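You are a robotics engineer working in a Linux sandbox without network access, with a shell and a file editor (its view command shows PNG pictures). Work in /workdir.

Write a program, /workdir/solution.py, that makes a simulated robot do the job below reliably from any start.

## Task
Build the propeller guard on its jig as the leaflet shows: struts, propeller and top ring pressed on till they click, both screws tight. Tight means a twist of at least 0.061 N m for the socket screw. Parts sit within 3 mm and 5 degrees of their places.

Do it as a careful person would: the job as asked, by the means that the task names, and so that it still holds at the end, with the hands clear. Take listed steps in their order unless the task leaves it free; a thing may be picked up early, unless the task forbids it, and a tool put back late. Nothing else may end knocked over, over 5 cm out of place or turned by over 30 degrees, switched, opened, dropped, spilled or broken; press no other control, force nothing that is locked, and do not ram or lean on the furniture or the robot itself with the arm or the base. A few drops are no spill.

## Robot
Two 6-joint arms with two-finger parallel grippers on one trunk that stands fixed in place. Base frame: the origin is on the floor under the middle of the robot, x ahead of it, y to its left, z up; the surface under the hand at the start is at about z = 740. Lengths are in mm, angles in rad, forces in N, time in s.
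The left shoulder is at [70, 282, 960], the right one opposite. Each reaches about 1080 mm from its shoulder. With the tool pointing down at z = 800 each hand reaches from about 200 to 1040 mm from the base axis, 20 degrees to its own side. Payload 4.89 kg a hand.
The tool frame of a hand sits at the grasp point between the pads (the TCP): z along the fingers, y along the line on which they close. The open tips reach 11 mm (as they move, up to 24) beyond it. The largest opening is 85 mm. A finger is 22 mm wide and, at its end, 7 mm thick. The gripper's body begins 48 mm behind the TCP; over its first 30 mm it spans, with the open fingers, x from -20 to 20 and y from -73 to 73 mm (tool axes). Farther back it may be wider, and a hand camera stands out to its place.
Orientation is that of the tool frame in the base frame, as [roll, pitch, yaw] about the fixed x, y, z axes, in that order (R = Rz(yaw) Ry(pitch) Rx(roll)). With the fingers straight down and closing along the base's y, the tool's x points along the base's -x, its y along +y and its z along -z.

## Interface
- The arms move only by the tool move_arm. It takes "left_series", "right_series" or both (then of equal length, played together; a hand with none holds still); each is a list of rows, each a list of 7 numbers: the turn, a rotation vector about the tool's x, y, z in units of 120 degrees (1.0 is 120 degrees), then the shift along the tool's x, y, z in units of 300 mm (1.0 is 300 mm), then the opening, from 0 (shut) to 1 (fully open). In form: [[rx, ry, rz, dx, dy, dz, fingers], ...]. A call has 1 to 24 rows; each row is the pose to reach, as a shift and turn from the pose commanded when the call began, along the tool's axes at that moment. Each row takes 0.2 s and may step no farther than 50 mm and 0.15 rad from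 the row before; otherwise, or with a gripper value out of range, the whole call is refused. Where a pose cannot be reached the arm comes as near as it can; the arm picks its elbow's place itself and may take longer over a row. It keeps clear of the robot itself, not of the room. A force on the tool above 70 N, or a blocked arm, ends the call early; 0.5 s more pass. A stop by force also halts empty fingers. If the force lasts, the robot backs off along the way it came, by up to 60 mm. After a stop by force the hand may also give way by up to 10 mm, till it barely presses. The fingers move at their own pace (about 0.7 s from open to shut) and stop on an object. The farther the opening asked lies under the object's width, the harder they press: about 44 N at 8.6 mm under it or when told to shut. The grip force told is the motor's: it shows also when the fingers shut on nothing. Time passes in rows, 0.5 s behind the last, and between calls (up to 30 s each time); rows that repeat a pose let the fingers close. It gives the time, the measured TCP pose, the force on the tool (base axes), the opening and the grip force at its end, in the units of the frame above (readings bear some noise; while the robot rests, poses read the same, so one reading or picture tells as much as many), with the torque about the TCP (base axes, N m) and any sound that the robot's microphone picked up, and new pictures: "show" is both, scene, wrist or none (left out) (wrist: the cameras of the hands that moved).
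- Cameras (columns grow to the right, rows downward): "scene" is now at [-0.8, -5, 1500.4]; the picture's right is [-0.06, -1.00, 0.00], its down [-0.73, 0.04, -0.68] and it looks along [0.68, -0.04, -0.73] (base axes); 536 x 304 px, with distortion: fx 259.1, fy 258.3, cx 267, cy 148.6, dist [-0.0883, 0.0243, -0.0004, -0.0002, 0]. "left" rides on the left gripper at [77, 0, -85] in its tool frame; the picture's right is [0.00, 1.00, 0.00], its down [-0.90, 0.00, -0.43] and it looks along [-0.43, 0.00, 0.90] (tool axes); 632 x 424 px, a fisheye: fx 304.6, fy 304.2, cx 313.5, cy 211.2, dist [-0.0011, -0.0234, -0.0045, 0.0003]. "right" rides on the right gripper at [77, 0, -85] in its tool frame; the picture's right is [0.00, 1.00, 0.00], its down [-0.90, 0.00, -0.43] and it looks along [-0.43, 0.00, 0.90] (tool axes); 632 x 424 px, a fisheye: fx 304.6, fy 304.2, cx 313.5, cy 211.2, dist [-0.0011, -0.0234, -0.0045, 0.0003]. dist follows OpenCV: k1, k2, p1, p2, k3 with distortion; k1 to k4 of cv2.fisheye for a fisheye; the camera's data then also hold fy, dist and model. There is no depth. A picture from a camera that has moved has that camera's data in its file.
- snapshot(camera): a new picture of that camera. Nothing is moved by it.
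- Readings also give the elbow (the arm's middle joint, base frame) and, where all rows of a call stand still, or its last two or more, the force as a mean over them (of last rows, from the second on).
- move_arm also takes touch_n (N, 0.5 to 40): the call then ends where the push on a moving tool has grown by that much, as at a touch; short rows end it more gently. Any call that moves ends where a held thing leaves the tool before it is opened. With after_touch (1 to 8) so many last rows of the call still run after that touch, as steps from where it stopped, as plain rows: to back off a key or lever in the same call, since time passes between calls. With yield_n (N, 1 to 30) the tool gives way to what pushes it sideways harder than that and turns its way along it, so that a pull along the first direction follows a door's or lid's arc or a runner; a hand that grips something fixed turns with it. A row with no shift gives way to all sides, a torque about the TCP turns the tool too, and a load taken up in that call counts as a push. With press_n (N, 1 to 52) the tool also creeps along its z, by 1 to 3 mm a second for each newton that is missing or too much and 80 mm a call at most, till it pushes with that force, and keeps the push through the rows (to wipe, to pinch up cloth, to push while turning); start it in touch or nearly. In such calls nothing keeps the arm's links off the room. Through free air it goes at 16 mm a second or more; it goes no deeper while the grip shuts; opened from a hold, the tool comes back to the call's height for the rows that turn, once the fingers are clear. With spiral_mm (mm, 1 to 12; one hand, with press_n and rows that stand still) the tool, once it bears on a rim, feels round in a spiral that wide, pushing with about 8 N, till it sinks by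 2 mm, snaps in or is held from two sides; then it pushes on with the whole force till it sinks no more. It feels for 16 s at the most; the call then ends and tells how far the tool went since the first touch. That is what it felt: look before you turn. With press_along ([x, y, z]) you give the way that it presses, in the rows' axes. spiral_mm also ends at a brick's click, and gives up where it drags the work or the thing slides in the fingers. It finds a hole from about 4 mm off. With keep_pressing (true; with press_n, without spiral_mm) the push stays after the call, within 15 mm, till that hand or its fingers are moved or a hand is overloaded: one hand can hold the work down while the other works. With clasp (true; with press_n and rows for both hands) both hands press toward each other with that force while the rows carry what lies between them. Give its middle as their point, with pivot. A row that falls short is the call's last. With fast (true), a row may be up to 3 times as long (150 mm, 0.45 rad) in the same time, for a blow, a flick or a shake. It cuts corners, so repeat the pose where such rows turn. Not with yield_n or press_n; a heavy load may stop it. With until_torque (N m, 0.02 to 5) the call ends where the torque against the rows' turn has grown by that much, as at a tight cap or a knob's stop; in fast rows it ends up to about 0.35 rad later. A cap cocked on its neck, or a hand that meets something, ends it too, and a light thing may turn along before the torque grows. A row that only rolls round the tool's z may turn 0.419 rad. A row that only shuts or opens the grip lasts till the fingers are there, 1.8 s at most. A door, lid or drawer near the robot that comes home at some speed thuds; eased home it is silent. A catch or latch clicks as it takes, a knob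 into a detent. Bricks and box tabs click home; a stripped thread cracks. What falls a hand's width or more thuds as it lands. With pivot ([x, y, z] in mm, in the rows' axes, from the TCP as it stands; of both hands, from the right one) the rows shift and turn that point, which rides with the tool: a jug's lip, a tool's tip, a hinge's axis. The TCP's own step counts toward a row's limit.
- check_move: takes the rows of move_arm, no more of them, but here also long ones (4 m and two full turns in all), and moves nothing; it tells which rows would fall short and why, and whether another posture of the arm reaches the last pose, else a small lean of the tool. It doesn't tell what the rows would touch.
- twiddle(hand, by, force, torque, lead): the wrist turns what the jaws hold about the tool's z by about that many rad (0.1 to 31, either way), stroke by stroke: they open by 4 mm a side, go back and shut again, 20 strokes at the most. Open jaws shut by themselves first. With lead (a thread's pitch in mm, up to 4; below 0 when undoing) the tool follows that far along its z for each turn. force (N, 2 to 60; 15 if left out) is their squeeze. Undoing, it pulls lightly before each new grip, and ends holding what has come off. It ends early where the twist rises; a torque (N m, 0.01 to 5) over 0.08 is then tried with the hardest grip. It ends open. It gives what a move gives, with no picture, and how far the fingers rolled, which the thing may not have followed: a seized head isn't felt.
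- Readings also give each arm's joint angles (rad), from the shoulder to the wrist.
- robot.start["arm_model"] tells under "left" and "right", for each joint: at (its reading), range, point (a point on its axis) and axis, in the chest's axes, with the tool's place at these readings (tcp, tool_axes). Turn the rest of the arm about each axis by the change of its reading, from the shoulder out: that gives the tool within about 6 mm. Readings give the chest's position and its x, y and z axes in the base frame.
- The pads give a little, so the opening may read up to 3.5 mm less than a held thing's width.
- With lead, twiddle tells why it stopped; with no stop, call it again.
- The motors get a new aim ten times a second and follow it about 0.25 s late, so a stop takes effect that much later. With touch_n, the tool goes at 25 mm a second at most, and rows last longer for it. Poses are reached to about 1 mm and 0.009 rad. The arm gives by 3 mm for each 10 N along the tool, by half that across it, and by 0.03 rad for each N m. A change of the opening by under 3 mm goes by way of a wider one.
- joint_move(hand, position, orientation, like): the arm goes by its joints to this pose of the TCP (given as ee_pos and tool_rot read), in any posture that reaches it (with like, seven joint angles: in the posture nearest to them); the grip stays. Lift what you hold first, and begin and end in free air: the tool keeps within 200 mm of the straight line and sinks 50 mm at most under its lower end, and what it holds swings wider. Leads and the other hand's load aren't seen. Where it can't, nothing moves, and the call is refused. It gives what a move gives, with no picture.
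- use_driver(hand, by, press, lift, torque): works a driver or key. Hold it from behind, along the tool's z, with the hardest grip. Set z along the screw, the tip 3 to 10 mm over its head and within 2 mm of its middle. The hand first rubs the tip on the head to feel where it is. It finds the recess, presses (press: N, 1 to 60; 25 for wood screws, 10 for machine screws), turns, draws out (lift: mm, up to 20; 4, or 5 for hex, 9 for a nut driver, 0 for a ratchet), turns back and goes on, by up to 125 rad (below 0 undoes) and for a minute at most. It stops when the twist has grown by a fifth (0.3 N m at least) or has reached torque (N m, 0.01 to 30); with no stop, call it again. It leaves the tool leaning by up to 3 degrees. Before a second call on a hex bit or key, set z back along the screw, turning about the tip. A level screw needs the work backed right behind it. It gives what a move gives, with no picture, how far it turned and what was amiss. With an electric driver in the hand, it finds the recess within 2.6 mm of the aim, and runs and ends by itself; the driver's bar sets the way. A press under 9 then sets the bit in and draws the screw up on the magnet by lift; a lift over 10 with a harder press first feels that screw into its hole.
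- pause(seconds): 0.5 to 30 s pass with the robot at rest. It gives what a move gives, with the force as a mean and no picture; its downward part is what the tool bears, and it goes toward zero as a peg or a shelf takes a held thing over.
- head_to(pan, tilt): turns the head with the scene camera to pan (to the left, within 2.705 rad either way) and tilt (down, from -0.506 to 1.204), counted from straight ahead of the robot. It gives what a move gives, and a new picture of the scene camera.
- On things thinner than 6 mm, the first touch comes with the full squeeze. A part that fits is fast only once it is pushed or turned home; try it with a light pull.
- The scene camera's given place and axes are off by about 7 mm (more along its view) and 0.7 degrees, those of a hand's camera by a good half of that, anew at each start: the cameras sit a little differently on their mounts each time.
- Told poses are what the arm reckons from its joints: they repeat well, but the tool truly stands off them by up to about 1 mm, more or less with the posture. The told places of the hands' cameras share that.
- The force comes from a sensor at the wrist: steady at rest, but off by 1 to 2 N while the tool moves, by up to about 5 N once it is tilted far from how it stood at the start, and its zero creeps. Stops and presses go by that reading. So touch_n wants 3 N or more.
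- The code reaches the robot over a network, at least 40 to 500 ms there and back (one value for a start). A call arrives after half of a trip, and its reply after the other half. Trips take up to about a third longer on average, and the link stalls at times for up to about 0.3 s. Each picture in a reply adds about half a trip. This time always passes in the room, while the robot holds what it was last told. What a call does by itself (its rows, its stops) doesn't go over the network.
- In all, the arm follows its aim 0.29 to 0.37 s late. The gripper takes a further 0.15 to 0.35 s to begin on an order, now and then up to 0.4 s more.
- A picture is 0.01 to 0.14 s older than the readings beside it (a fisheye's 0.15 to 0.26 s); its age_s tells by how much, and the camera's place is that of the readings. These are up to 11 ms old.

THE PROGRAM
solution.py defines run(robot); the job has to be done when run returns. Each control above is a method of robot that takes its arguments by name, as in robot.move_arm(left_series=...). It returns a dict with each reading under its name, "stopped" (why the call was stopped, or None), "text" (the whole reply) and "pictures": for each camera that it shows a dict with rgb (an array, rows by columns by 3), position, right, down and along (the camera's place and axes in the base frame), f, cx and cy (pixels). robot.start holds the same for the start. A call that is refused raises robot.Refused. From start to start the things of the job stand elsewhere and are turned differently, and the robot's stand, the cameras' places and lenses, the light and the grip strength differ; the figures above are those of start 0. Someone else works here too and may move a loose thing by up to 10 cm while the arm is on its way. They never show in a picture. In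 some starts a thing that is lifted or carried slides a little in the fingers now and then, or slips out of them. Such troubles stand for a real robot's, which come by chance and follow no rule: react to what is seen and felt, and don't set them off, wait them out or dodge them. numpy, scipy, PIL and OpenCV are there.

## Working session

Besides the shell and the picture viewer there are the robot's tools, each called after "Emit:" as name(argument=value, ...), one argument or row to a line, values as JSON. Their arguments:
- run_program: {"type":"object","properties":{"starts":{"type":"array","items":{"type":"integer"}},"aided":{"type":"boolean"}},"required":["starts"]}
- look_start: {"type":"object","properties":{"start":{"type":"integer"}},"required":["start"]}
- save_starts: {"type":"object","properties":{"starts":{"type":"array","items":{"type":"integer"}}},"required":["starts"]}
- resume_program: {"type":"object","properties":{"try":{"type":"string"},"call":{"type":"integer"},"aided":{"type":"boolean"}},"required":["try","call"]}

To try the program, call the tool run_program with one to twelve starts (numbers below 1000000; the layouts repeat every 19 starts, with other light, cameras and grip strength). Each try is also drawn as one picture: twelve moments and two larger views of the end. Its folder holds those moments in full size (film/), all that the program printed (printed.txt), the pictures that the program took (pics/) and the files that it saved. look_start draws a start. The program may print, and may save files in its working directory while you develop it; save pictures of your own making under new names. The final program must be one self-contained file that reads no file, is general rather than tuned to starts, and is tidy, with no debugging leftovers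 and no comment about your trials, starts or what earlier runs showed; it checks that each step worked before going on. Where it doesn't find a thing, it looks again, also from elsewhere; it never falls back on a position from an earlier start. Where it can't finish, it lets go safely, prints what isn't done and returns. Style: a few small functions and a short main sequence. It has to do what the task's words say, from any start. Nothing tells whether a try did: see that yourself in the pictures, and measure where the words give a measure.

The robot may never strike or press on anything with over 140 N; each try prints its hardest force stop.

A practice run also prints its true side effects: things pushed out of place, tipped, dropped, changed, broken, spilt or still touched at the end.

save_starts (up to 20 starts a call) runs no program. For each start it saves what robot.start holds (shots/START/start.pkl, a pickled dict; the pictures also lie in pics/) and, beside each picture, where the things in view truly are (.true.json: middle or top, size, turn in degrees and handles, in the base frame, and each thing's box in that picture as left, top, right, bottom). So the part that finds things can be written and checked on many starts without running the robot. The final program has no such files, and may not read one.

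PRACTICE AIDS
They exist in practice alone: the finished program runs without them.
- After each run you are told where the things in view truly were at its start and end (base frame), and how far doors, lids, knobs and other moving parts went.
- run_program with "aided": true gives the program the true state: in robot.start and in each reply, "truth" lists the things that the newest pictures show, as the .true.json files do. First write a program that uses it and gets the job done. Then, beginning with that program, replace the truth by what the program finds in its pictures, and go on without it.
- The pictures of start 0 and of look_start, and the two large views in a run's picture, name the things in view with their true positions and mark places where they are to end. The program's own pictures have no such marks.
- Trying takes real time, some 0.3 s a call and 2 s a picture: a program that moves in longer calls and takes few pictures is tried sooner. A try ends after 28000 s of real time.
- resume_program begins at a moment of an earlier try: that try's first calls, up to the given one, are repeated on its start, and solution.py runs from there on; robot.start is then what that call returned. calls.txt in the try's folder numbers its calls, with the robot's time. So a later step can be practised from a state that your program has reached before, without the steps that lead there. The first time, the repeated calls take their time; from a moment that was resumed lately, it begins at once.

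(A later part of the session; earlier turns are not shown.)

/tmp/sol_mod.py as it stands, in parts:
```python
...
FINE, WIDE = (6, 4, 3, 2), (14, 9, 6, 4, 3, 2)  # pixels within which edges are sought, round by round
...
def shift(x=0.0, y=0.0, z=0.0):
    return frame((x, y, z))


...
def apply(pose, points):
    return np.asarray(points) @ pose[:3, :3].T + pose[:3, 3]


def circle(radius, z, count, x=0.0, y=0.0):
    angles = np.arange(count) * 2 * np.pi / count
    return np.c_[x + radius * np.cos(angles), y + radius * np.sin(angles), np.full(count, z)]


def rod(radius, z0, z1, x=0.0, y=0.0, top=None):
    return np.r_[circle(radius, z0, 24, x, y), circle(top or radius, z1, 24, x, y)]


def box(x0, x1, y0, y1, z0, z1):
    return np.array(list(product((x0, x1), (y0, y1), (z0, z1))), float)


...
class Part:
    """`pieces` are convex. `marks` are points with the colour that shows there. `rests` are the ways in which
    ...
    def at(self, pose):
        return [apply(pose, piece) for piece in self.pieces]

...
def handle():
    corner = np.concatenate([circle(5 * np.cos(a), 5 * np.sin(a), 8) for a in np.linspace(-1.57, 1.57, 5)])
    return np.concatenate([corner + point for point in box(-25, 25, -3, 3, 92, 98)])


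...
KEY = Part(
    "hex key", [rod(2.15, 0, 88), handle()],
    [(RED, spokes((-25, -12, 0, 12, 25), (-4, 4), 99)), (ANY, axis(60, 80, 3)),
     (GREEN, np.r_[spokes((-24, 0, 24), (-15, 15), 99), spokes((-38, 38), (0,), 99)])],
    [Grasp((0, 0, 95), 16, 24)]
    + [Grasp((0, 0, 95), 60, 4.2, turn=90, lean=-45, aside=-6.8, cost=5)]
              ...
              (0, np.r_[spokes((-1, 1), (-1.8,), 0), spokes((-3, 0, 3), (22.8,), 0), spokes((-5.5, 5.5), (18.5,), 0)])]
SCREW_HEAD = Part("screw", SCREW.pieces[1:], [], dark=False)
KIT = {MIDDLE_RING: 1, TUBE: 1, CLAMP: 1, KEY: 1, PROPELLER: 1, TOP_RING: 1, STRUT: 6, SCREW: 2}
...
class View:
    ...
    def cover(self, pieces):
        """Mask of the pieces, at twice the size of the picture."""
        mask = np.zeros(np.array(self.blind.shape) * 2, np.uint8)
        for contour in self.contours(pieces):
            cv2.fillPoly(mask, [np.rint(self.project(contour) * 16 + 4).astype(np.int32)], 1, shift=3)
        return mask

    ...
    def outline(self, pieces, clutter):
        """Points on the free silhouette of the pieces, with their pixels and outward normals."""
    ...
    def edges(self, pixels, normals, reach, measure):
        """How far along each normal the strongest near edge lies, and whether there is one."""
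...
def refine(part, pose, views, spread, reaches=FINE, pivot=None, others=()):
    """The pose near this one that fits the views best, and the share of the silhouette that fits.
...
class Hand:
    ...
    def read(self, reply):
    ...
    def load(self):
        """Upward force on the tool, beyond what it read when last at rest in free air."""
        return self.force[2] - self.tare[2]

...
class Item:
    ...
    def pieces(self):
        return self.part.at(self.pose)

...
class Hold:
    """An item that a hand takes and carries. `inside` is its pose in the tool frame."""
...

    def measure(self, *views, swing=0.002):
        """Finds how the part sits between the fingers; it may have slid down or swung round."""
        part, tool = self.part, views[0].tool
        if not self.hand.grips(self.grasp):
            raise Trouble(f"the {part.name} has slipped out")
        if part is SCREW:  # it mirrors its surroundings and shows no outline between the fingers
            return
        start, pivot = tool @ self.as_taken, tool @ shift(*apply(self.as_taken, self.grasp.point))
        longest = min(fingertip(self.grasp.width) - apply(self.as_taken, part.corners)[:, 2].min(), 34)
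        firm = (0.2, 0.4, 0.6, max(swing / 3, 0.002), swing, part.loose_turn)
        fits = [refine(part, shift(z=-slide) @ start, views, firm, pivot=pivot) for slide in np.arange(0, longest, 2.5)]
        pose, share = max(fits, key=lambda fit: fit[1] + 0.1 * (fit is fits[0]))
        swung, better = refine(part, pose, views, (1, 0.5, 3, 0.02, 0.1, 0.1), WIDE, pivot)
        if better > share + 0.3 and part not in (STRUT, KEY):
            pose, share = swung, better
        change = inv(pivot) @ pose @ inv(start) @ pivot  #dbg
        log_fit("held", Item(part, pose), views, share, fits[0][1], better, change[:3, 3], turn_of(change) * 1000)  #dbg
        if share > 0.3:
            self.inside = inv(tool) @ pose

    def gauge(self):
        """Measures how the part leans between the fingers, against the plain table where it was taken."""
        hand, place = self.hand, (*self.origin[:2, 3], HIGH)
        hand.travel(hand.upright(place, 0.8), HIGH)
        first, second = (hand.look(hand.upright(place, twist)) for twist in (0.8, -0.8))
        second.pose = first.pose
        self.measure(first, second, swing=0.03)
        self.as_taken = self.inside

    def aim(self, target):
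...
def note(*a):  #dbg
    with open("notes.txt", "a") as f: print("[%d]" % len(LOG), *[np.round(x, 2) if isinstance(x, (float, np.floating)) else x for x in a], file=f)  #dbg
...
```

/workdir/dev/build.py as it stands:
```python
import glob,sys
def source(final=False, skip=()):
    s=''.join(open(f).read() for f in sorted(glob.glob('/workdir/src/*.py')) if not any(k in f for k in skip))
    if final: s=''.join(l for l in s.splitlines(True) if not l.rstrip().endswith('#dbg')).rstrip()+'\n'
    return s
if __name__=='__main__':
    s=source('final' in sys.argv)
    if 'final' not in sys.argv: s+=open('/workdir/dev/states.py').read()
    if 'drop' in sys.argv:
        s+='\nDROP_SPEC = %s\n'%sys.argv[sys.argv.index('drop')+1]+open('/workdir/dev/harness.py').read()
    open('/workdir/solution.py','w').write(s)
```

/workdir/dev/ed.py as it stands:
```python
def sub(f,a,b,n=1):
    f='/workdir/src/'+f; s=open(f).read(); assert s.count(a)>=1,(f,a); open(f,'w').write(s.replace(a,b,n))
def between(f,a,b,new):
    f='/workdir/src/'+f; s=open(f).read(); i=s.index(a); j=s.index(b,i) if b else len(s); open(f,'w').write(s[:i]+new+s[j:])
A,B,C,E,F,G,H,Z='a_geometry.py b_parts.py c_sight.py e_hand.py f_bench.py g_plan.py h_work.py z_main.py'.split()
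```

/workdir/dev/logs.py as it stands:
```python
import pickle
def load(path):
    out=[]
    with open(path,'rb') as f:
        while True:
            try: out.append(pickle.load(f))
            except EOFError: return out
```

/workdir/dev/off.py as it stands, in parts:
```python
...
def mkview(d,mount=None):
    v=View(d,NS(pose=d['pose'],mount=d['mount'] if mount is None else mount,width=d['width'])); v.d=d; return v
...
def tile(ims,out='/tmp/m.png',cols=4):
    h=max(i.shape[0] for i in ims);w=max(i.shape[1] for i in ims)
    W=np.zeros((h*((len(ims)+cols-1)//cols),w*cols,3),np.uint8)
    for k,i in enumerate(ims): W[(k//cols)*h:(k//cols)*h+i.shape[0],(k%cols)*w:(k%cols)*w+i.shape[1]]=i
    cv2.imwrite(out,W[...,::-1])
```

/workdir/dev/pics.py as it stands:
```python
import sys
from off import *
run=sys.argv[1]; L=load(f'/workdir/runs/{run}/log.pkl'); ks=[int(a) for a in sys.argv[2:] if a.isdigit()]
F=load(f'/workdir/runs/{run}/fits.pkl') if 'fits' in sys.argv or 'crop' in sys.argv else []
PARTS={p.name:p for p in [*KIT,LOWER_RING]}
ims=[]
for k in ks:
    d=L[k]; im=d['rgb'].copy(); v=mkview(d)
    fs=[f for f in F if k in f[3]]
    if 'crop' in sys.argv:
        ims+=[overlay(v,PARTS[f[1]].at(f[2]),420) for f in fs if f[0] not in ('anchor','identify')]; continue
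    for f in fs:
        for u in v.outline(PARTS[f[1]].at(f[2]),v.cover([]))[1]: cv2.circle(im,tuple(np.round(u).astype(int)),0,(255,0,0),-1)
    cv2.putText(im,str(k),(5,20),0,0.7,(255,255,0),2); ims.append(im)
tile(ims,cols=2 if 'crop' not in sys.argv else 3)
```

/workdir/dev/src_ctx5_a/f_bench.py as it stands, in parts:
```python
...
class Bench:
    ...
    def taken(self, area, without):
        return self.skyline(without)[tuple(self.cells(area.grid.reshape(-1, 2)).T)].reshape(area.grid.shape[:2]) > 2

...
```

```bash
cd /workdir; cut -c1-190 runs/040_start69/notes.txt | sed -n '/STATE 7/,$p' | grep -v -E "confirm|  out|cradle" | head -70
```

```text
[50] STATE 7 183
[52]    spot middle ring [829.88 392.49 747.96] 0.12 0.79 2
[52] plan middle ring left 0.36 (0, 0, 9) 0 0.12 0.0
[53] take middle ring [829.  392.4 748.3] 0.93 [-0.91 -0.1   0.34]
[53] grip middle ring 71.8 [0.5 0.5 0.1] [ 0.71 -0.03 -0.13]
[54] held middle ring [763.4  49.1 881. ] 0.9 0.9 0.9 [0.27 0.51 0.1 ] [-2.25 -0.53 -0.1 ]
[54] anchor lower ring [762.5  48.3 754.4] 0.94 [-0.45 -1.65  0.06] [-0.14 -0.08  0.78]
[54] touch middle ring True 63.1 [-0.3  0.7 -0.2] 
[55] held middle ring [763.3  48.  861.6] 0.89 0.89 0.89 [0.27 0.51 0.1 ] [-1.7  -0.36 -0.01]
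[56] held middle ring [763.   50.4 881.5] 0.9 0.9 0.9 [0.27 0.5  0.09] [-2.29 -0.29  0.05]
[56] anchor lower ring [762.3  48.7 754.4] 0.95 [-0.67 -1.24  0.01] [-0.12 -0.01 -2.2 ]
[56] touch middle ring True 0.41 [0.6 0.8 0.3] 
[58] shows middle ring [763.3  48.5 799. ] 0.74 [ 0.26 -1.41  0.48] [ 0.6  -1.   -5.64]
[58] STATE 8 214
[60]    spot tube [587.57  69.26 759.64] 89.85 0.69 2
[60] plan tube left 2.16 (0, 0, -15) -90 0.15 0.0
[61] take tube [587.5  68.8 759.5] 0.81 [-0.07 -0.5  -0.1 ]
[61] grip tube 15.6 [-0.2  0.3  0.6] [0.33 0.06 0.16]
[62] held tube [763.2 -16.2 831.2] 0.69 0.69 0.7 [-0.09  0.17 -0.37] [-0.01 -0.04 -1.3 ]
[62] anchor middle ring [763.5  47.8 798.9] 0.83 [ 0.51 -2.08  0.4 ] [-0.45 -0.3  -6.9 ]
[62] touch tube True 0.3 [0.2 0.4 0.4] 
[64] shows tube [763.  -18.6 806. ] 0.8 [-0.09 -2.49  0.98] [ 6.44 -0.99 -5.59]
[64] STATE 9 240
[66]    spot motor clamp [582.89 -98.72 761.35] 0.06 0.6 2
[66] plan motor clamp left 0.06 (0, 0, 23) 0 0.06 0.0
[67] take motor clamp [583.9 -98.8 761.2] 0.6 [ 0.98 -0.08 -0.19]
[67] grip motor clamp 35.0 [0.2 0.3 0.3] [-0.03 -0.18  0.06]
[68] held motor clamp [763.5  50.1 845.7] 0.61 0.61 0.77 [0.32 0.35 0.58] [-0.13  0.31 -0.24]
[68] anchor middle ring [763.6  48.3 798.8] 0.95 [ 0.62 -1.63  0.31] [-0.06  0.04 -3.84]
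[68] touch motor clamp True -0.9 [ 0.1 -0.1  0.8] 
[70] shows motor clamp [763.5  48.6 827.7] 0.91 [ 0.43 -1.5   0.49] [ 8.43 -3.63 -7.7 ]
[70] STATE 10 266
[72]    spot screw [544.62 213.42 750.48] 0.03 0.67 2
[72] plan screw left 5.02 (0, 0, 18.5) 0 0.03 0.0
[73] take screw [544.9 213.7 750.5] 0.96 [0.26 0.27 0.01]
[73] grip screw 7.6 [0.2 0.3 0.3] [ 0.06 -0.07 -0.15]
[74] anchor middle ring [763.6  48.4 798.7] 0.93 [ 0.56 -1.47  0.22] [-0.29 -0.19 -3.59]
[74] touch screw True 4.8 [ 0.3 -0.3  1.1] 
[76] shows screw [792.1  48.7 815.5] 0.3 [ 0.14 -1.23 -0.02] [ 0.16 -0.14 -0.02]
[76] TROUBLE the screw does not sit right
[80]    spot screw [872.26  67.82 775.23] 35.02 0.29 4
[80]    spot screw [859.91 105.24 758.53] 0.02 0.22 4
[80]    spot screw [796.72 -59.94 758.51] 0.01 0.21 4
[80] inspect failed screw [792.    49.96 815.5 ]
[82] shows motor clamp [763.3  48.4 827.9] 0.87 [ 0.28 -1.71  0.61] [10.92 -1.45 -3.27]
[84]    spot screw [779.64 237.55 750.48] 0.04 0.77 2
[84] plan screw left 5.61 (0, 0, 18.5) 0 0.04 0.0
[85] take screw [779.7 237.1 750.5] 1.0 [ 0.02 -0.43  0.04]
[85] grip screw 8.0 [0.1 0.2 0.3] [ 0.54 -0.1  -0.12]
[86] anchor middle ring [763.1  47.6 798.6] 0.92 [ 0.09 -2.31  0.13] [ 0.09 -0.19 -5.97]
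[86] touch screw True 20.5 [-0.4 -0.1  1.2] 
[86] stopped: stopped in row 8 (left hand): it sank and bears again, or is held from two sides; the commanded pose is now the measured one
[86] pressed 17.13 [1.5 0.7 0.9]  stopped in row 8 (left hand): it sank and bears again, or is held from two sides; the commanded pose is now the measured one
[88] anchor middle ring [762.1  48.8 798.6] 0.96 [-0.93 -1.14  0.13] [ 0.19 -0.18 -4.2 ]
[88] touch screw True 19.99 [ 0.  -0.1  0.8] 
[88] stopped: stopped in row 8 (left hand): it sank and bears again, or is held from two sides; the commanded pose is now the measured one
[88] pressed 16.78 [-0.8 -0.1  1.2]  stopped in row 8 (left hand): it sank and bears again, or is held from two sides; the commanded pose is now the measured one
[90] anchor middle ring [762.8  47.5 798.7] 0.94 [-0.16 -2.44  0.17] [ 0.14 -0.14 -3.46]
[90] touch screw True 16.69 [0.2 0.3 1. ] 
[90] stopped: stopped in row 8 (left hand): it sank and bears again, or is held from two sides; the commanded pose is now the measured one
[90] pressed 16.09 [3.3 0.6 0.4]  stopped in row 8 (left hand): it sank and bears again, or is held from two sides; the commanded pose is now the measured one
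[92] anchor middle ring [761.9  48.7 798.6] 0.94 [-1.05 -1.24  0.11] [ 0.29 -0.15 -3.41]
[92] touch screw True 18.81 [ 0.2 -0.2  1. ] 
[92] stopped: stopped in row 8 (left hand): it sank and bears again, or is held from two sides; the commanded pose is now the measured one
[92] pressed 12.93 [ 0.  -0.6  1.2]  stopped in row 8 (left hand): it sank and bears again, or is held from two sides; the commanded pose is now the measured one
[94] anchor middle ring [762.6  48.4 798.7] 0.95 [-0.42 -1.51  0.18] [ 0.25 -0.07 -4.81]
[94] touch screw True 18.98 [0.3 0.3 0.9] 
[94] stopped: stopped in row 8 (left hand): it sank and bears again, or is held from two sides; the commanded pose is now the measured one
[94] pressed 12.7 [ 0.  -0.1  1.3]  stopped in row 8 (left hand): it sank and bears again, or is held from two sides; the commanded pose is now the measured one
[95] TROUBLE the screw does not go in
```

```bash
cd /workdir/dev; python pics.py 040_start60 88 89 90 91 98 99 fits
```

```text
(no output)
```

View /tmp/m.png

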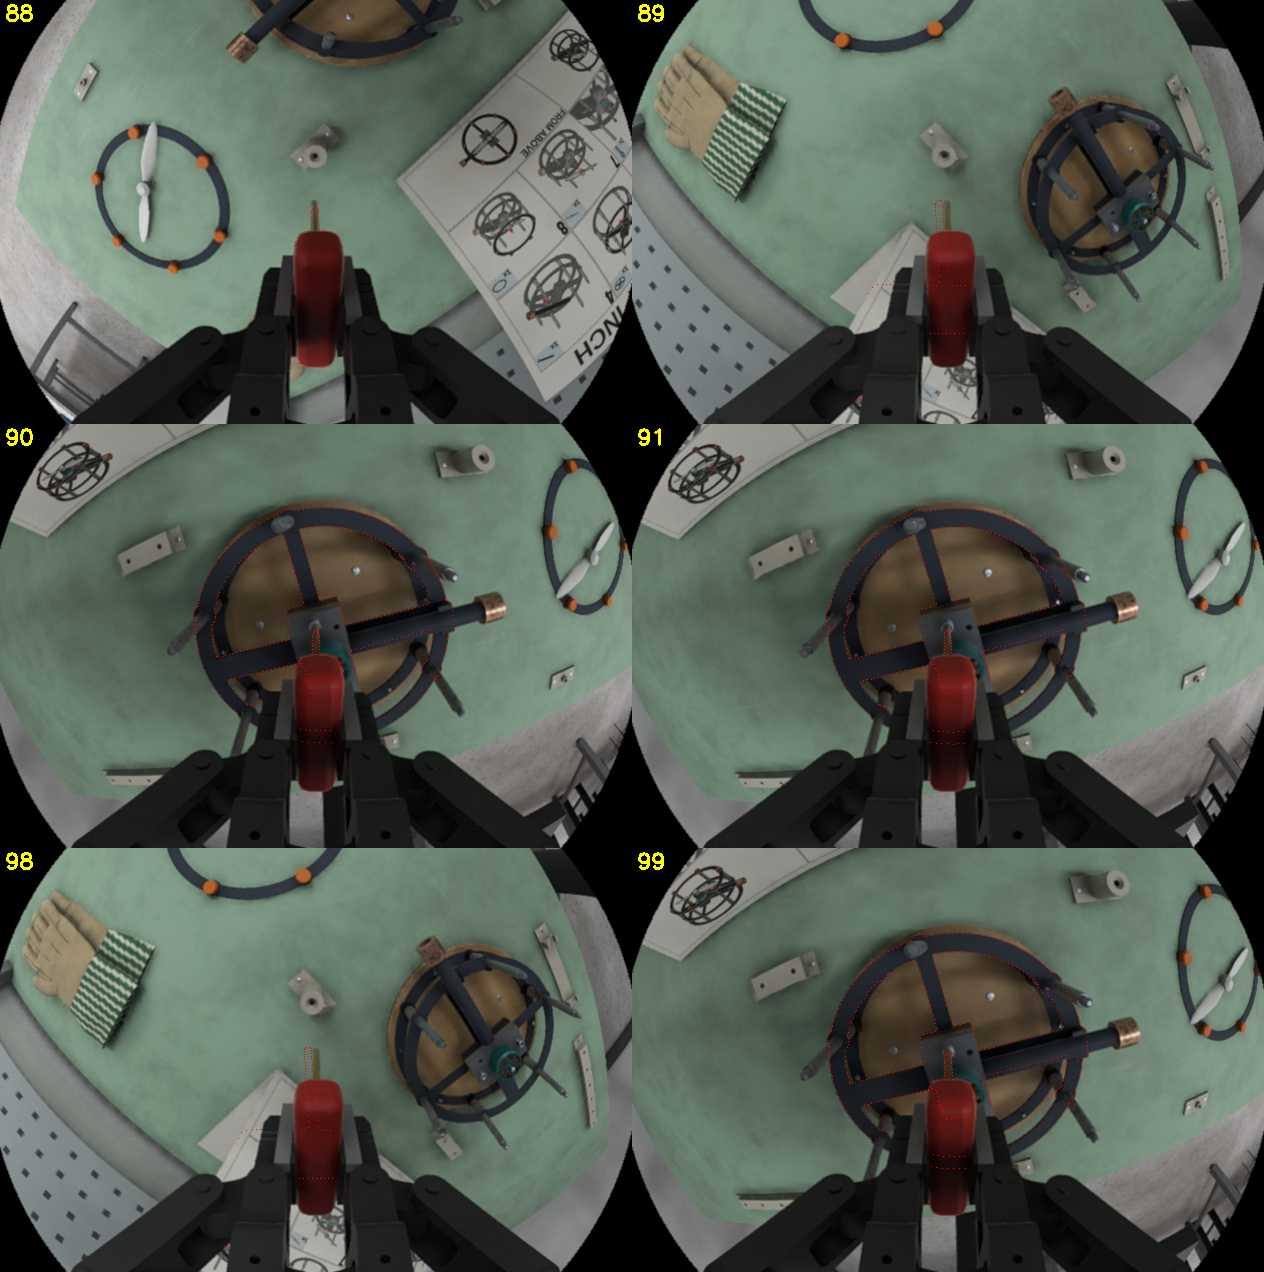

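```bash
cd /workdir/dev; cat > /tmp/x.py <<'E'
from off import *
for run in '040_start60 040_start57 040_start66 040_start67 040_start68 033_start46 033_start55 029_start24 029_start25 028_start21'.split():
    L=load(f'/workdir/runs/{run}/log.pkl'); F=load(f'/workdir/runs/{run}/fits.pkl')
    tr=[];me=[];tl=[]
    for f in F:
        if f[0]=='held' and f[1]=='hex key' and len(tr)<12:
            d=L[f[3][0]]; t=[x for x in d['truth'] if 'key' in x['name']]
            if not t: continue
            tr.append(apply(inv(d['pose']),t[0]['centre'])); tl.append(t[0]['tilt']); ins=inv(d['pose'])@f[2]
            me.append(np.r_[apply(ins,KEY.middle),ins[:3,3]])
    tr=np.array(tr);me=np.array(me)
    print(run,len(tr),'true mid',np.median(tr,0),tr.std(0),'tilt',tl[:6],'| mine mid',np.median(me,0)[:3],'tip',np.median(me,0)[3:])
    f=[f for f in F if f[0]=='take' and f[1]=='hex key'][0]; d=L[f[3][0]]; print('    take',apply(f[2],KEY.middle),[ (x['centre'],x['tilt']) for x in d['truth'] if 'key' in x['name']], 'mount',d['mount'][:3,3])
E
python - < /tmp/x.py
```

```text
040_start60 12 true mid [ 0.88 -0.2  43.99] [0.27 0.29 0.31] tilt [0, 3, 3, 3, 3, 3] | mine mid [-2.3   0.57 45.37] tip [-5.01  0.34 96.8 ]
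    take [ 883.39 -271.99  796.5 ] [([885.0, -272.0, 797.0], 1)] mount [ 79.64  -1.41 -81.37]
040_start57 12 true mid [-0.36  0.03 43.74] [0.38 0.31 0.44] tilt [1, 1, 1, 1, 1, 1] | mine mid [-0.71  0.6  43.86] tip [-1.86  0.45 95.35]
    take [ 883.16 -171.69  796.48] [([885.0, -172.0, 797.0], 1)] mount [ 79.47  -0.9  -87.16]
040_start66 12 true mid [-0.09 -0.1  43.96] [0.45 0.73 5.21] tilt [0, 1, 1, 1, 1, 1] | mine mid [-0.58 -0.23 43.48] tip [-1.48 -0.68 94.97]
    take [ 782.88 -171.58  796.47] [([785.0, -172.0, 797.0], 1)] mount [ 79.16   0.19 -86.56]
040_start67 12 true mid [-0.72 -0.01 43.94] [0.46 0.25 0.29] tilt [0, 1, 1, 1, 1, 1] | mine mid [-0.59  0.27 43.57] tip [-1.42  0.1  95.07]
    take [ 734.02 -222.17  796.44] [([735.0, -222.0, 797.0], 1)] mount [ 78.83  -0.06 -85.52]
040_start68 12 true mid [ 0.32  0.   43.81] [0.42 0.41 3.67] tilt [0, 1, 1, 1, 0, 1] | mine mid [-0.45  0.08 43.65] tip [-1.18 -0.1  95.15]
    take [ 783.22 -271.83  796.47] [([785.0, -272.0, 797.0], 1)] mount [ 74.16   1.15 -77.28]
033_start46 12 true mid [-0.39  0.07 43.65] [0.43 0.32 0.25] tilt [0, 1, 2, 1, 2, 1] | mine mid [-0.64 -0.15 43.71] tip [-1.79 -0.33 95.2 ]
    take [ 883.77 -172.43  796.42] [([885.0, -172.0, 797.0], 1)] mount [ 77.59   0.48 -79.22]
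033_start55 12 true mid [-0.73 -0.12 43.  ] [0.37 0.34 0.32] tilt [0, 1, 1, 1, 1, 1] | mine mid [-0.43  0.51 42.86] tip [-1.    0.29 94.35]
    take [ 833.31 -272.46  796.47] [([835.0, -272.0, 797.0], 1)] mount [ 75.76   1.02 -84.65]
029_start24 12 true mid [ 0.17 -0.19 43.35] [0.36 0.3  0.4 ] tilt [0, 1, 1, 1, 0, 0] | mine mid [-0.29  0.18 43.13] tip [-0.88  0.06 94.63]
    take [ 883.29 -272.05  796.53] [([885.0, -272.0, 797.0], 1)] mount [ 74.43  -5.22 -80.89]
029_start25 12 true mid [-0.31 -0.26 43.15] [0.4  0.21 4.14] tilt [0, 1, 1, 1, 1, 1] | mine mid [-0.43  0.   43.06] tip [-1.16 -0.16 94.55]
    take [ 783.58 -222.7   796.43] [([785.0, -222.0, 797.0], 1)] mount [ 81.69   1.77 -86.74]
028_start21 12 true mid [-0.71 -0.18 43.28] [0.57 0.26 0.32] tilt [1, 2, 2, 2, 2, 2] | mine mid [-1.48  0.34 43.99] tip [-3.4   0.69 95.45]
    take [ 733.62 -322.04  796.45] [([735.0, -322.0, 797.0], 1)] mount [ 78.89   1.62 -88.45]
```

```bash
cd /workdir/dev; cat > /tmp/x.py <<'E'
from off import *
ims=[]
for run,mid in (('040_start60',(0.88,-0.2,44)),('040_start57',(-.36,0,43.74)),('040_start67',(-.72,0,43.94)),('028_start21',(-.7,-.2,43.3))):
    L=load(f'/workdir/runs/{run}/log.pkl'); F=load(f'/workdir/runs/{run}/fits.pkl')
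    f=[f for f in F if f[0]=='held' and f[1]=='hex key'][0]; d=L[f[3][0]]; v=mkview(d)
    ins=inv(d['pose'])@f[2]; R=np.round(ins[:3,:3]); tp=np.eye(4); tp[:3,:3]=R; tp[:3,3]=np.array(mid)-R@KEY.middle
    for pose in (f[2],d['pose']@tp):
        P,uv,nr=v.outline(KEY.at(pose),v.cover([])); sc=4
        im=cv2.resize(d['rgb'][185:380,275:360],None,fx=sc,fy=sc,interpolation=cv2.INTER_CUBIC)
        for u in uv: cv2.circle(im,tuple(np.round(((u-[275,185]+0.5)*sc-0.5)*8).astype(int)),7,(0,255,255),-1,cv2.LINE_AA,3)
        ims.append(im)
tile(ims,cols=4)
E
python - < /tmp/x.py
```

```text
(no output)
```

View /tmp/m.png

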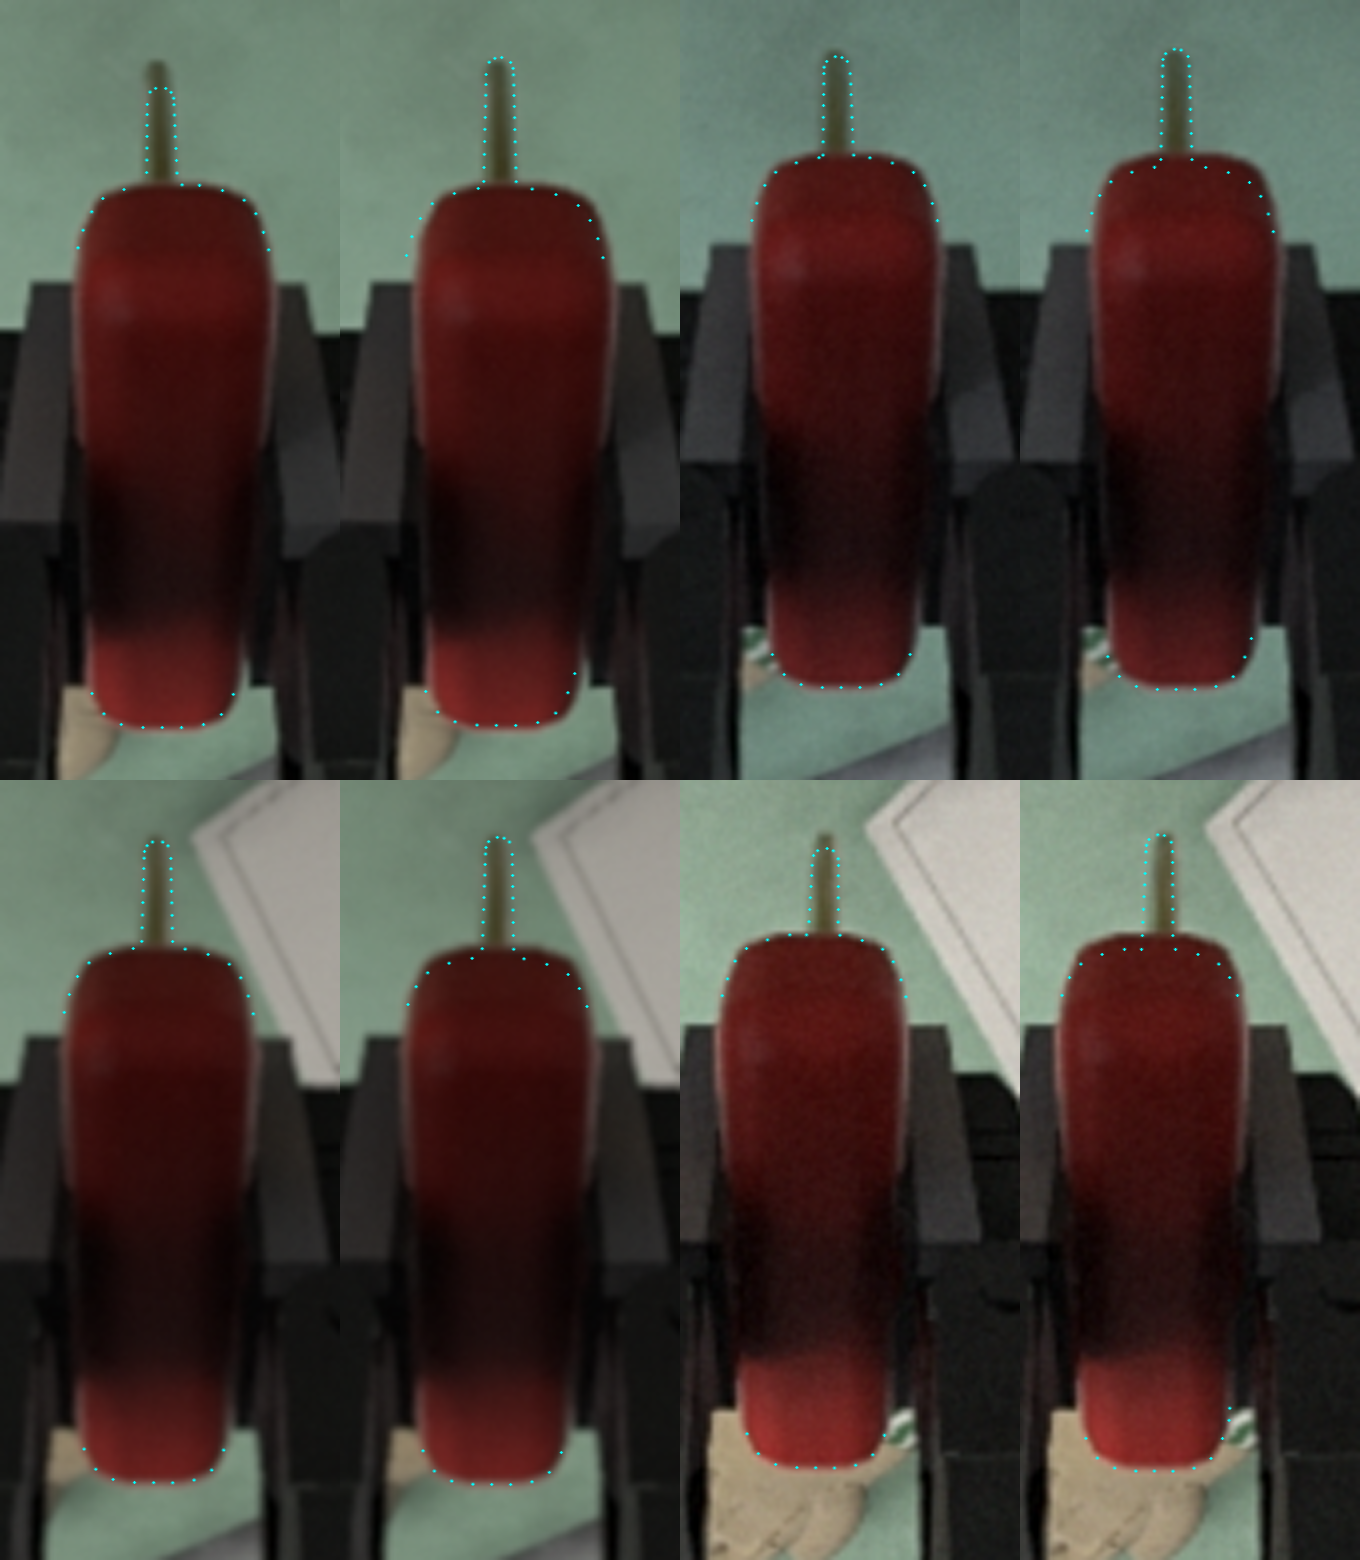

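```bash
cd /workdir/dev; cat > /tmp/x.py <<'E'
from off import *
import sol_mod as S
from scipy.optimize import minimize
def mk(L_,W,z0,z1,r):
    corner=np.concatenate([circle(r*np.cos(a),r*np.sin(a),16) for a in np.linspace(-1.57,1.57,9)])
    return Part('hex key',[rod(2.15,0,88),np.concatenate([corner+p for p in box(-L_+r,L_-r,-W+r,W-r,z0+r,z1-r)])],[],dark=False)
data=[]
for run in '040_start60 040_start57 040_start66 040_start67 040_start68 033_start46 033_start55 029_start24 029_start25 028_start21'.split():
    L=load(f'/workdir/runs/{run}/log.pkl'); F=load(f'/workdir/runs/{run}/fits.pkl')
    hs=[f for f in F if f[0]=='held' and f[1]=='hex key'][:12]
    tr=np.median([apply(inv(L[f[3][0]]['pose']),[x for x in L[f[3][0]]['truth'] if 'key' in x['name']][0]['centre']) for f in hs],0)
    f=hs[0]; d=L[f[3][0]]; v=mkview(d); ins=inv(d['pose'])@f[2]; R=np.round(ins[:3,:3]); tp=np.eye(4); tp[:3,:3]=R; tp[:3,3]=tr-R@KEY.middle
    data.append((v,d['pose']@tp))
for prm in [(30,8,87,103,5),(30,8,87,103,4),(30,8,87,103,3),(30,8,86,103,4),(30,8,86,102,4),(30,8,85,103,4),(30.5,8,86,103,4),(30,8,86,102,3),(30,8,86,103,3.5),(30,8,85,102,3.5)]:
    K=mk(*prm); out=[]
    for v,p in data:
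        q,sh=refine(K,p,[v],(0.6,0.6,0.6,0.002,0.002,0.02)); out.append(np.r_[(inv(v.tool)@q-inv(v.tool)@p)[:3,3],sh])
    out=np.array(out); print(prm,out.mean(0),out.std(0))
E
python - < /tmp/x.py
```

```text
(30, 8, 87, 103, 5) [ 0.14  0.06 -0.01  0.67] [0.18 0.28 0.25 0.09]
(30, 8, 87, 103, 4) [-0.23 -0.15  0.56  0.66] [0.23 0.32 0.21 0.08]
(30, 8, 87, 103, 3) [-0.35 -0.26  0.26  0.46] [0.23 0.36 0.27 0.05]
(30, 8, 86, 103, 4) [-0.48 -0.13  0.56  0.59] [0.21 0.31 0.18 0.08]
(30, 8, 86, 102, 4) [-0.43 -0.08 -0.05  0.68] [0.22 0.31 0.23 0.07]
(30, 8, 85, 103, 4) [-0.47 -0.17  0.32  0.5 ] [0.15 0.31 0.17 0.09]
(30.5, 8, 86, 103, 4) [-0.39 -0.2   0.16  0.52] [0.27 0.34 0.26 0.07]
(30, 8, 86, 102, 3) [-0.52 -0.24  0.25  0.51] [0.18 0.35 0.2  0.08]
(30, 8, 86, 103, 3.5) [-0.45 -0.23  0.33  0.49] [0.21 0.34 0.19 0.06]
(30, 8, 85, 102, 3.5) [-0.63 -0.19  0.15  0.54] [0.16 0.33 0.24 0.07]
```

```bash
cd /workdir/dev; cat > /tmp/x2.py <<'E'
exec(open('/tmp/x.py').read().split('for prm in')[0])
def run(prm,show=False):
    K=mk(*prm); res=[]; out=[]
    for v,p in data:
        q,sh=refine(K,p,[v],(0.3,0.6,0.3,0.002,0.003,0.02),(4,3)); 
        P,uv,nr=v.outline(K.at(q),v.cover([])); off,found=v.edges(uv,nr,4,contrast); res.append(np.minimum(np.abs(off[found]),2.5).mean()); out.append(np.r_[(inv(v.tool)@q-inv(v.tool)@p)[:3,3],sh])
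        if show and len(res)<3: print(np.c_[uv,off][found][:, 1:].round(1).tolist())
    if show: print(np.mean(out,0),np.std(out,0))
    return np.mean(res)
r=minimize(run,[30,8,87,103,4.5],method='Nelder-Mead',options=dict(maxfev=150,initial_simplex=np.array([30,8,87,103,4.5])+np.r_[np.zeros((1,5)),np.diag([1,.4,-1,-1,-1])]))
print(r.x,r.fun,run([30,8,87,103,5])); run(r.x,True)
E
time python - < /tmp/x2.py
```

```text
[ 30.63   7.68  86.63 102.38   4.92] 0.4433980487699708 0.6509353486934305
[[227.1, -0.9], [223.7, -0.8], [220.5, 0.0], [217.4, -0.2], [214.5, -0.2], [211.6, -0.2], [208.8, -0.2], [206.2, -0.2], [203.6, 0.3], [200.5, 0.1], [199.6, -0.1], [199.4, -0.9], [200.6, -1.8], [202.1, -2.1], [203.7, -2.0], [206.3, -1.8], [208.9, -1.2], [211.7, -1.4], [214.5, -1.3], [217.5, -1.5], [220.6, -1.5], [223.8, -1.6], [227.2, -1.8], [353.9, 0.5], [357.1, 0.4], [360.0, 0.2], [362.4, 0.7], [364.4, 0.2], [365.7, -0.0], [366.3, 0.2], [366.5, 0.1], [366.5, 0.1], [366.5, 0.1], [366.3, 0.0], [365.6, -0.2], [364.3, -0.1], [362.2, -0.0], [359.8, -0.4], [356.9, -0.5], [353.7, 1.1], [350.8, 1.0], [247.3, -0.1], [242.5, -0.4], [238.8, -0.6], [235.6, -0.3], [232.5, -0.1], [230.8, -0.4], [230.5, -0.1], [230.5, -0.1], [231.0, -0.4], [232.8, -0.1], [236.0, 0.2], [239.2, -0.1], [243.0, -0.1], [247.8, 0.2]]
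[[221.9, 0.9], [218.5, 0.1], [215.2, -0.8], [212.1, -0.2], [209.1, -0.1], [206.2, -0.1], [203.4, -0.1], [200.7, 0.1], [199.1, 0.3], [197.6, -0.1], [196.5, -0.9], [196.7, -1.0], [198.3, -1.5], [200.8, -1.0], [203.4, -1.0], [206.2, -1.0], [209.1, -1.0], [212.1, -1.2], [215.2, -1.4], [218.5, -1.5], [221.9, -1.4], [343.8, 0.7], [347.0, 0.5], [349.8, 0.1], [352.2, 0.4], [354.1, 0.3], [355.4, -0.1], [356.1, -0.1], [356.4, -0.0], [356.4, -0.0], [356.4, 0.0], [356.2, -0.3], [355.5, -0.4], [354.2, -0.0], [352.2, -0.1], [349.9, -0.6], [347.0, 0.1], [343.9, -0.5], [340.8, 0.7], [337.6, 0.9], [334.4, 0.9], [239.2, 0.0], [234.7, -0.3], [231.2, -0.3], [228.2, 0.2], [225.1, -0.3], [223.4, -0.1], [223.0, 0.3], [223.0, 0.3], [223.5, -0.0], [225.2, 0.4], [228.3, 0.5], [231.3, 0.0], [234.8, 0.1], [239.3, 0.1]]
[-0.08  0.05 -0.07  0.83] [0.24 0.26 0.14 0.07]
real	0m14.020s
user	0m13.848s
sys	0m0.335s
```

```bash
cd /workdir/dev; cat > /tmp/x.py <<'E'
from ed import *
sub(B,"box(-25, 25, -3, 3, 92, 98)","box(-25.6, 25.6, -2.7, 2.7, 91.6, 97.4)")
sub(B,"[rod(2.15, 0, 88), handle()]","[rod(1.9, 0.3, 88), handle()]")
sub(B,'SCREW_HEAD = Part(','KEY_SHAFT = Part("hex key", KEY.pieces[:1], [], dark=False)\nSCREW_HEAD = Part(')
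sub(H,"def measure(self, *views, swing=0.002):","def measure(self, *views):")
sub(H,"firm = (0.2, 0.4, 0.6, max(swing / 3, 0.002), swing, part.loose_turn)","firm = (0.2, 0.4, 0.6, 0.002, 0.002, part.loose_turn)")
sub(H,'"""Measures how the part leans between the fingers, against the plain table where it was taken."""','"""Measures how the key leans between the fingers, by its tip against the plain table where it was taken."""')
sub(H,'''        self.measure(first, second, swing=0.03)
        self.as_taken = self.inside
''','''        self.measure(first, second)
        pose, pivot = first.tool @ self.inside, first.tool @ shift(*apply(self.inside, self.grasp.point))
        pose, _ = refine(KEY_SHAFT, pose, [first, second], (0.01, 0.01, 0.01, 0.01, 0.03, 0.001), WIDE[1:], pivot,
                         KEY.at(pose)[1:])
        self.inside = self.as_taken = inv(first.tool) @ pose
        note("gauge", self.inside[:3, 3], apply(self.inside, KEY.middle), _)  #dbg
''')
E
python - < /tmp/x.py; cat > /tmp/x.py <<'E'
from off import *
import sol_mod as S, os
os.chdir('/tmp'); S.note=lambda *a:None; S.log_fit=lambda *a:print('      held',np.round(a[3:6],2),a[6].round(2),end=' ')
for run in '040_start60 040_start57 040_start66 040_start67 040_start68 033_start46 033_start55 029_start24 029_start25 028_start21'.split():
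    L=load(f'/workdir/runs/{run}/log.pkl'); F=load(f'/workdir/runs/{run}/fits.pkl')
    hs=[f for f in F if f[0]=='held' and f[1]=='hex key'][:12]
    tr=np.median([apply(inv(L[f[3][0]]['pose']),[x for x in L[f[3][0]]['truth'] if 'key' in x['name']][0]['centre']) for f in hs],0)
    f=hs[0]; vs=[mkview(L[k]) for k in f[3]]; it=iter(vs)
    h=Hold.__new__(Hold); h.part=KEY; h.grasp=KEY.grasps[0]; h.origin=np.eye(4); h.inside=h.as_taken=inv(h.grasp.tool)
    h.hand=NS(grips=lambda g:True,travel=lambda *a:None,upright=lambda *a:None,look=lambda *a:next(it))
    h.gauge(); print(run,'true mid',tr,'mine',apply(h.inside,KEY.middle),'tip',h.inside[:3,3])
    for f in hs[1:6]:
        h.measure(mkview(L[f[3][0]])); print()
E
python - < /tmp/x.py
```

```text
      held [0.7  0.7  0.81] [0.25 0.27 0.38] 040_start60 true mid [ 0.88 -0.2  43.99] mine [ 0.44  0.11 44.02] tip [ 0.65 -0.09 95.37]
      held [0.55 0.55 0.67] [ 0.1   0.34 -0.16] 
      held [0.6  0.6  0.57] [ 0.1   0.22 -0.13] 
      held [0.57 0.57 0.6 ] [ 0.08  0.38 -0.18] 
      held [0.6 0.6 0.8] [ 0.07  0.43 -0.23] 
      held [0.55 0.55 0.55] [ 0.06  0.26 -0.2 ] 
      held [0.84 0.84 0.9 ] [0.12 0.29 0.05] 040_start57 true mid [-0.36  0.03 43.74] mine [-0.13  0.2  43.7 ] tip [-0.43  0.1  95.04]
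      held [0.5  0.5  0.52] [0.09 0.44 0.02] 
      held [0.48 0.48 0.63] [ 0.08  0.44 -0.04] 
      held [0.51 0.51 0.59] [ 0.02  0.45 -0.32] 
      held [0.52 0.52 0.64] [ 0.04  0.49 -0.38] 
      held [0.55 0.55 0.59] [ 0.    0.54 -0.4 ] 
      held [0.73 0.73 0.57] [-0.01 -0.   -0.44] 040_start66 true mid [-0.09 -0.1  43.96] mine [-0.2  -0.21 43.21] tip [-0.42 -0.46 94.56]
      held [0.49 0.49 0.76] [ 0.07  0.26 -0.13] 
      held [0.71 0.71 0.71] [ 0.1   0.02 -0.02] 
      held [0.65 0.65 0.7 ] [ 0.11 -0.03 -0.05] 
      held [0.56 0.56 0.54] [ 0.05 -0.05 -0.15] 
      held [0.6  0.6  0.81] [ 0.07 -0.02 -0.12] 
      held [0.8  0.8  0.86] [-0.02  0.12 -0.09] 040_start67 true mid [-0.72 -0.01 43.94] mine [-0.23  0.04 43.56] tip [-0.48 -0.07 94.91]
      held [0.48 0.48 0.81] [ 0.06  0.26 -0.32] 
      held [0.6  0.4  0.82] [-0.12  0.37  1.71] 
      held [0.53 0.29 0.58] [-0.13  0.41  1.77] 
      held [0.55 0.43 0.47] [-0.17  0.4   1.63] 
      held [0.58 0.58 0.62] [ 0.05  0.39 -0.51] 
      held [0.89 0.89 0.89] [ 0.17 -0.12  0.1 ] 040_start68 true mid [ 0.32  0.   43.81] mine [ 0.36 -0.16 43.75] tip [ 0.58 -0.21 95.1 ]
      held [0.53 0.53 0.71] [ 0.13  0.32 -0.11] 
      held [0.45 0.45 0.62] [ 0.14  0.3  -0.07] 
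      held [0.59 0.35 0.81] [0.08 0.43 2.66] 
      held [0.63 0.26 0.76] [0.07 0.41 9.87] 
      held [0.67 0.28 0.77] [-0.    0.02 10.06] 
      held [0.87 0.87 0.94] [ 0.2 -0.2 -0.1] 033_start46 true mid [-0.39  0.07 43.65] mine [ 0.14 -0.24 43.55] tip [ 0.06 -0.3  94.9 ]
      held [0.62 0.62 0.74] [ 0.14  0.28 -0.15] 
      held [0.42 0.42 0.82] [ 0.13  0.03 -0.12] 
      held [0.57 0.57 0.79] [ 0.1   0.39 -0.24] 
      held [0.44 0.44 0.74] [ 0.1  0.  -0.2] 
      held [0.51 0.51 0.81] [ 0.1  -0.09 -0.22] 
      held [0.81 0.81 0.86] [-0.17  0.28 -0.94] 033_start55 true mid [-0.73 -0.12 43.  ] mine [-0.27  0.17 42.71] tip [-0.39  0.04 94.06]
      held [0.52 0.52 0.7 ] [ 0.11  0.25 -0.02] 
      held [0.55 0.55 0.67] [ 0.11  0.32 -0.04] 
      held [0.59 0.59 0.71] [ 0.09  0.37 -0.04] 
      held [0.55 0.55 0.67] [ 0.08  0.29 -0.04] 
      held [0.6  0.6  0.86] [ 0.06  0.48 -0.06] 
      held [0.88 0.88 0.9 ] [-0.01  0.15 -0.77] 029_start24 true mid [ 0.17 -0.19 43.35] mine [ 0.07  0.   42.88] tip [ 0.16 -0.17 94.23]
      held [0.73 0.73 0.72] [0.11 0.32 0.01] 
      held [0.55 0.55 0.8 ] [ 0.08  0.37 -0.24] 
      held [0.67 0.67 0.73] [ 0.04  0.34 -0.34] 
      held [0.62 0.62 0.81] [ 0.03  0.38 -0.25] 
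      held [0.57 0.57 0.8 ] [ 0.05  0.36 -0.2 ] 
      held [0.83 0.83 0.91] [ 0.07 -0.13 -0.67] 029_start25 true mid [-0.31 -0.26 43.15] mine [-0.04 -0.27 42.98] tip [-0.18 -0.43 94.33]
      held [0.6  0.6  0.93] [ 0.02  0.39 -0.29] 
      held [0.47 0.47 0.69] [ 0.04 -0.01 -0.25] 
      held [0.5  0.5  0.53] [ 0.03  0.07 -0.29] 
      held [0.36 0.36 0.65] [ 0.04  0.17 -0.35] 
      held [0.36 0.36 0.7 ] [ 0.03  0.11 -0.39] 
      held [0.7  0.7  0.86] [ 0.09  0.23 -0.39] 028_start21 true mid [-0.71 -0.18 43.28] mine [-0.03  0.55 43.26] tip [-0.17  0.92 94.61]
      held [0.63 0.63 0.78] [ 0.08  0.15 -0.03] 
      held [0.63 0.63 0.68] [ 0.06  0.   -0.06] 
      held [0.64 0.64 0.72] [ 0.08 -0.12 -0.04] 
      held [0.64 0.64 0.82] [ 0.09 -0.15 -0.04] 
      held [0.71 0.71 0.83] [ 0.11 -0.14 -0.09] 
```

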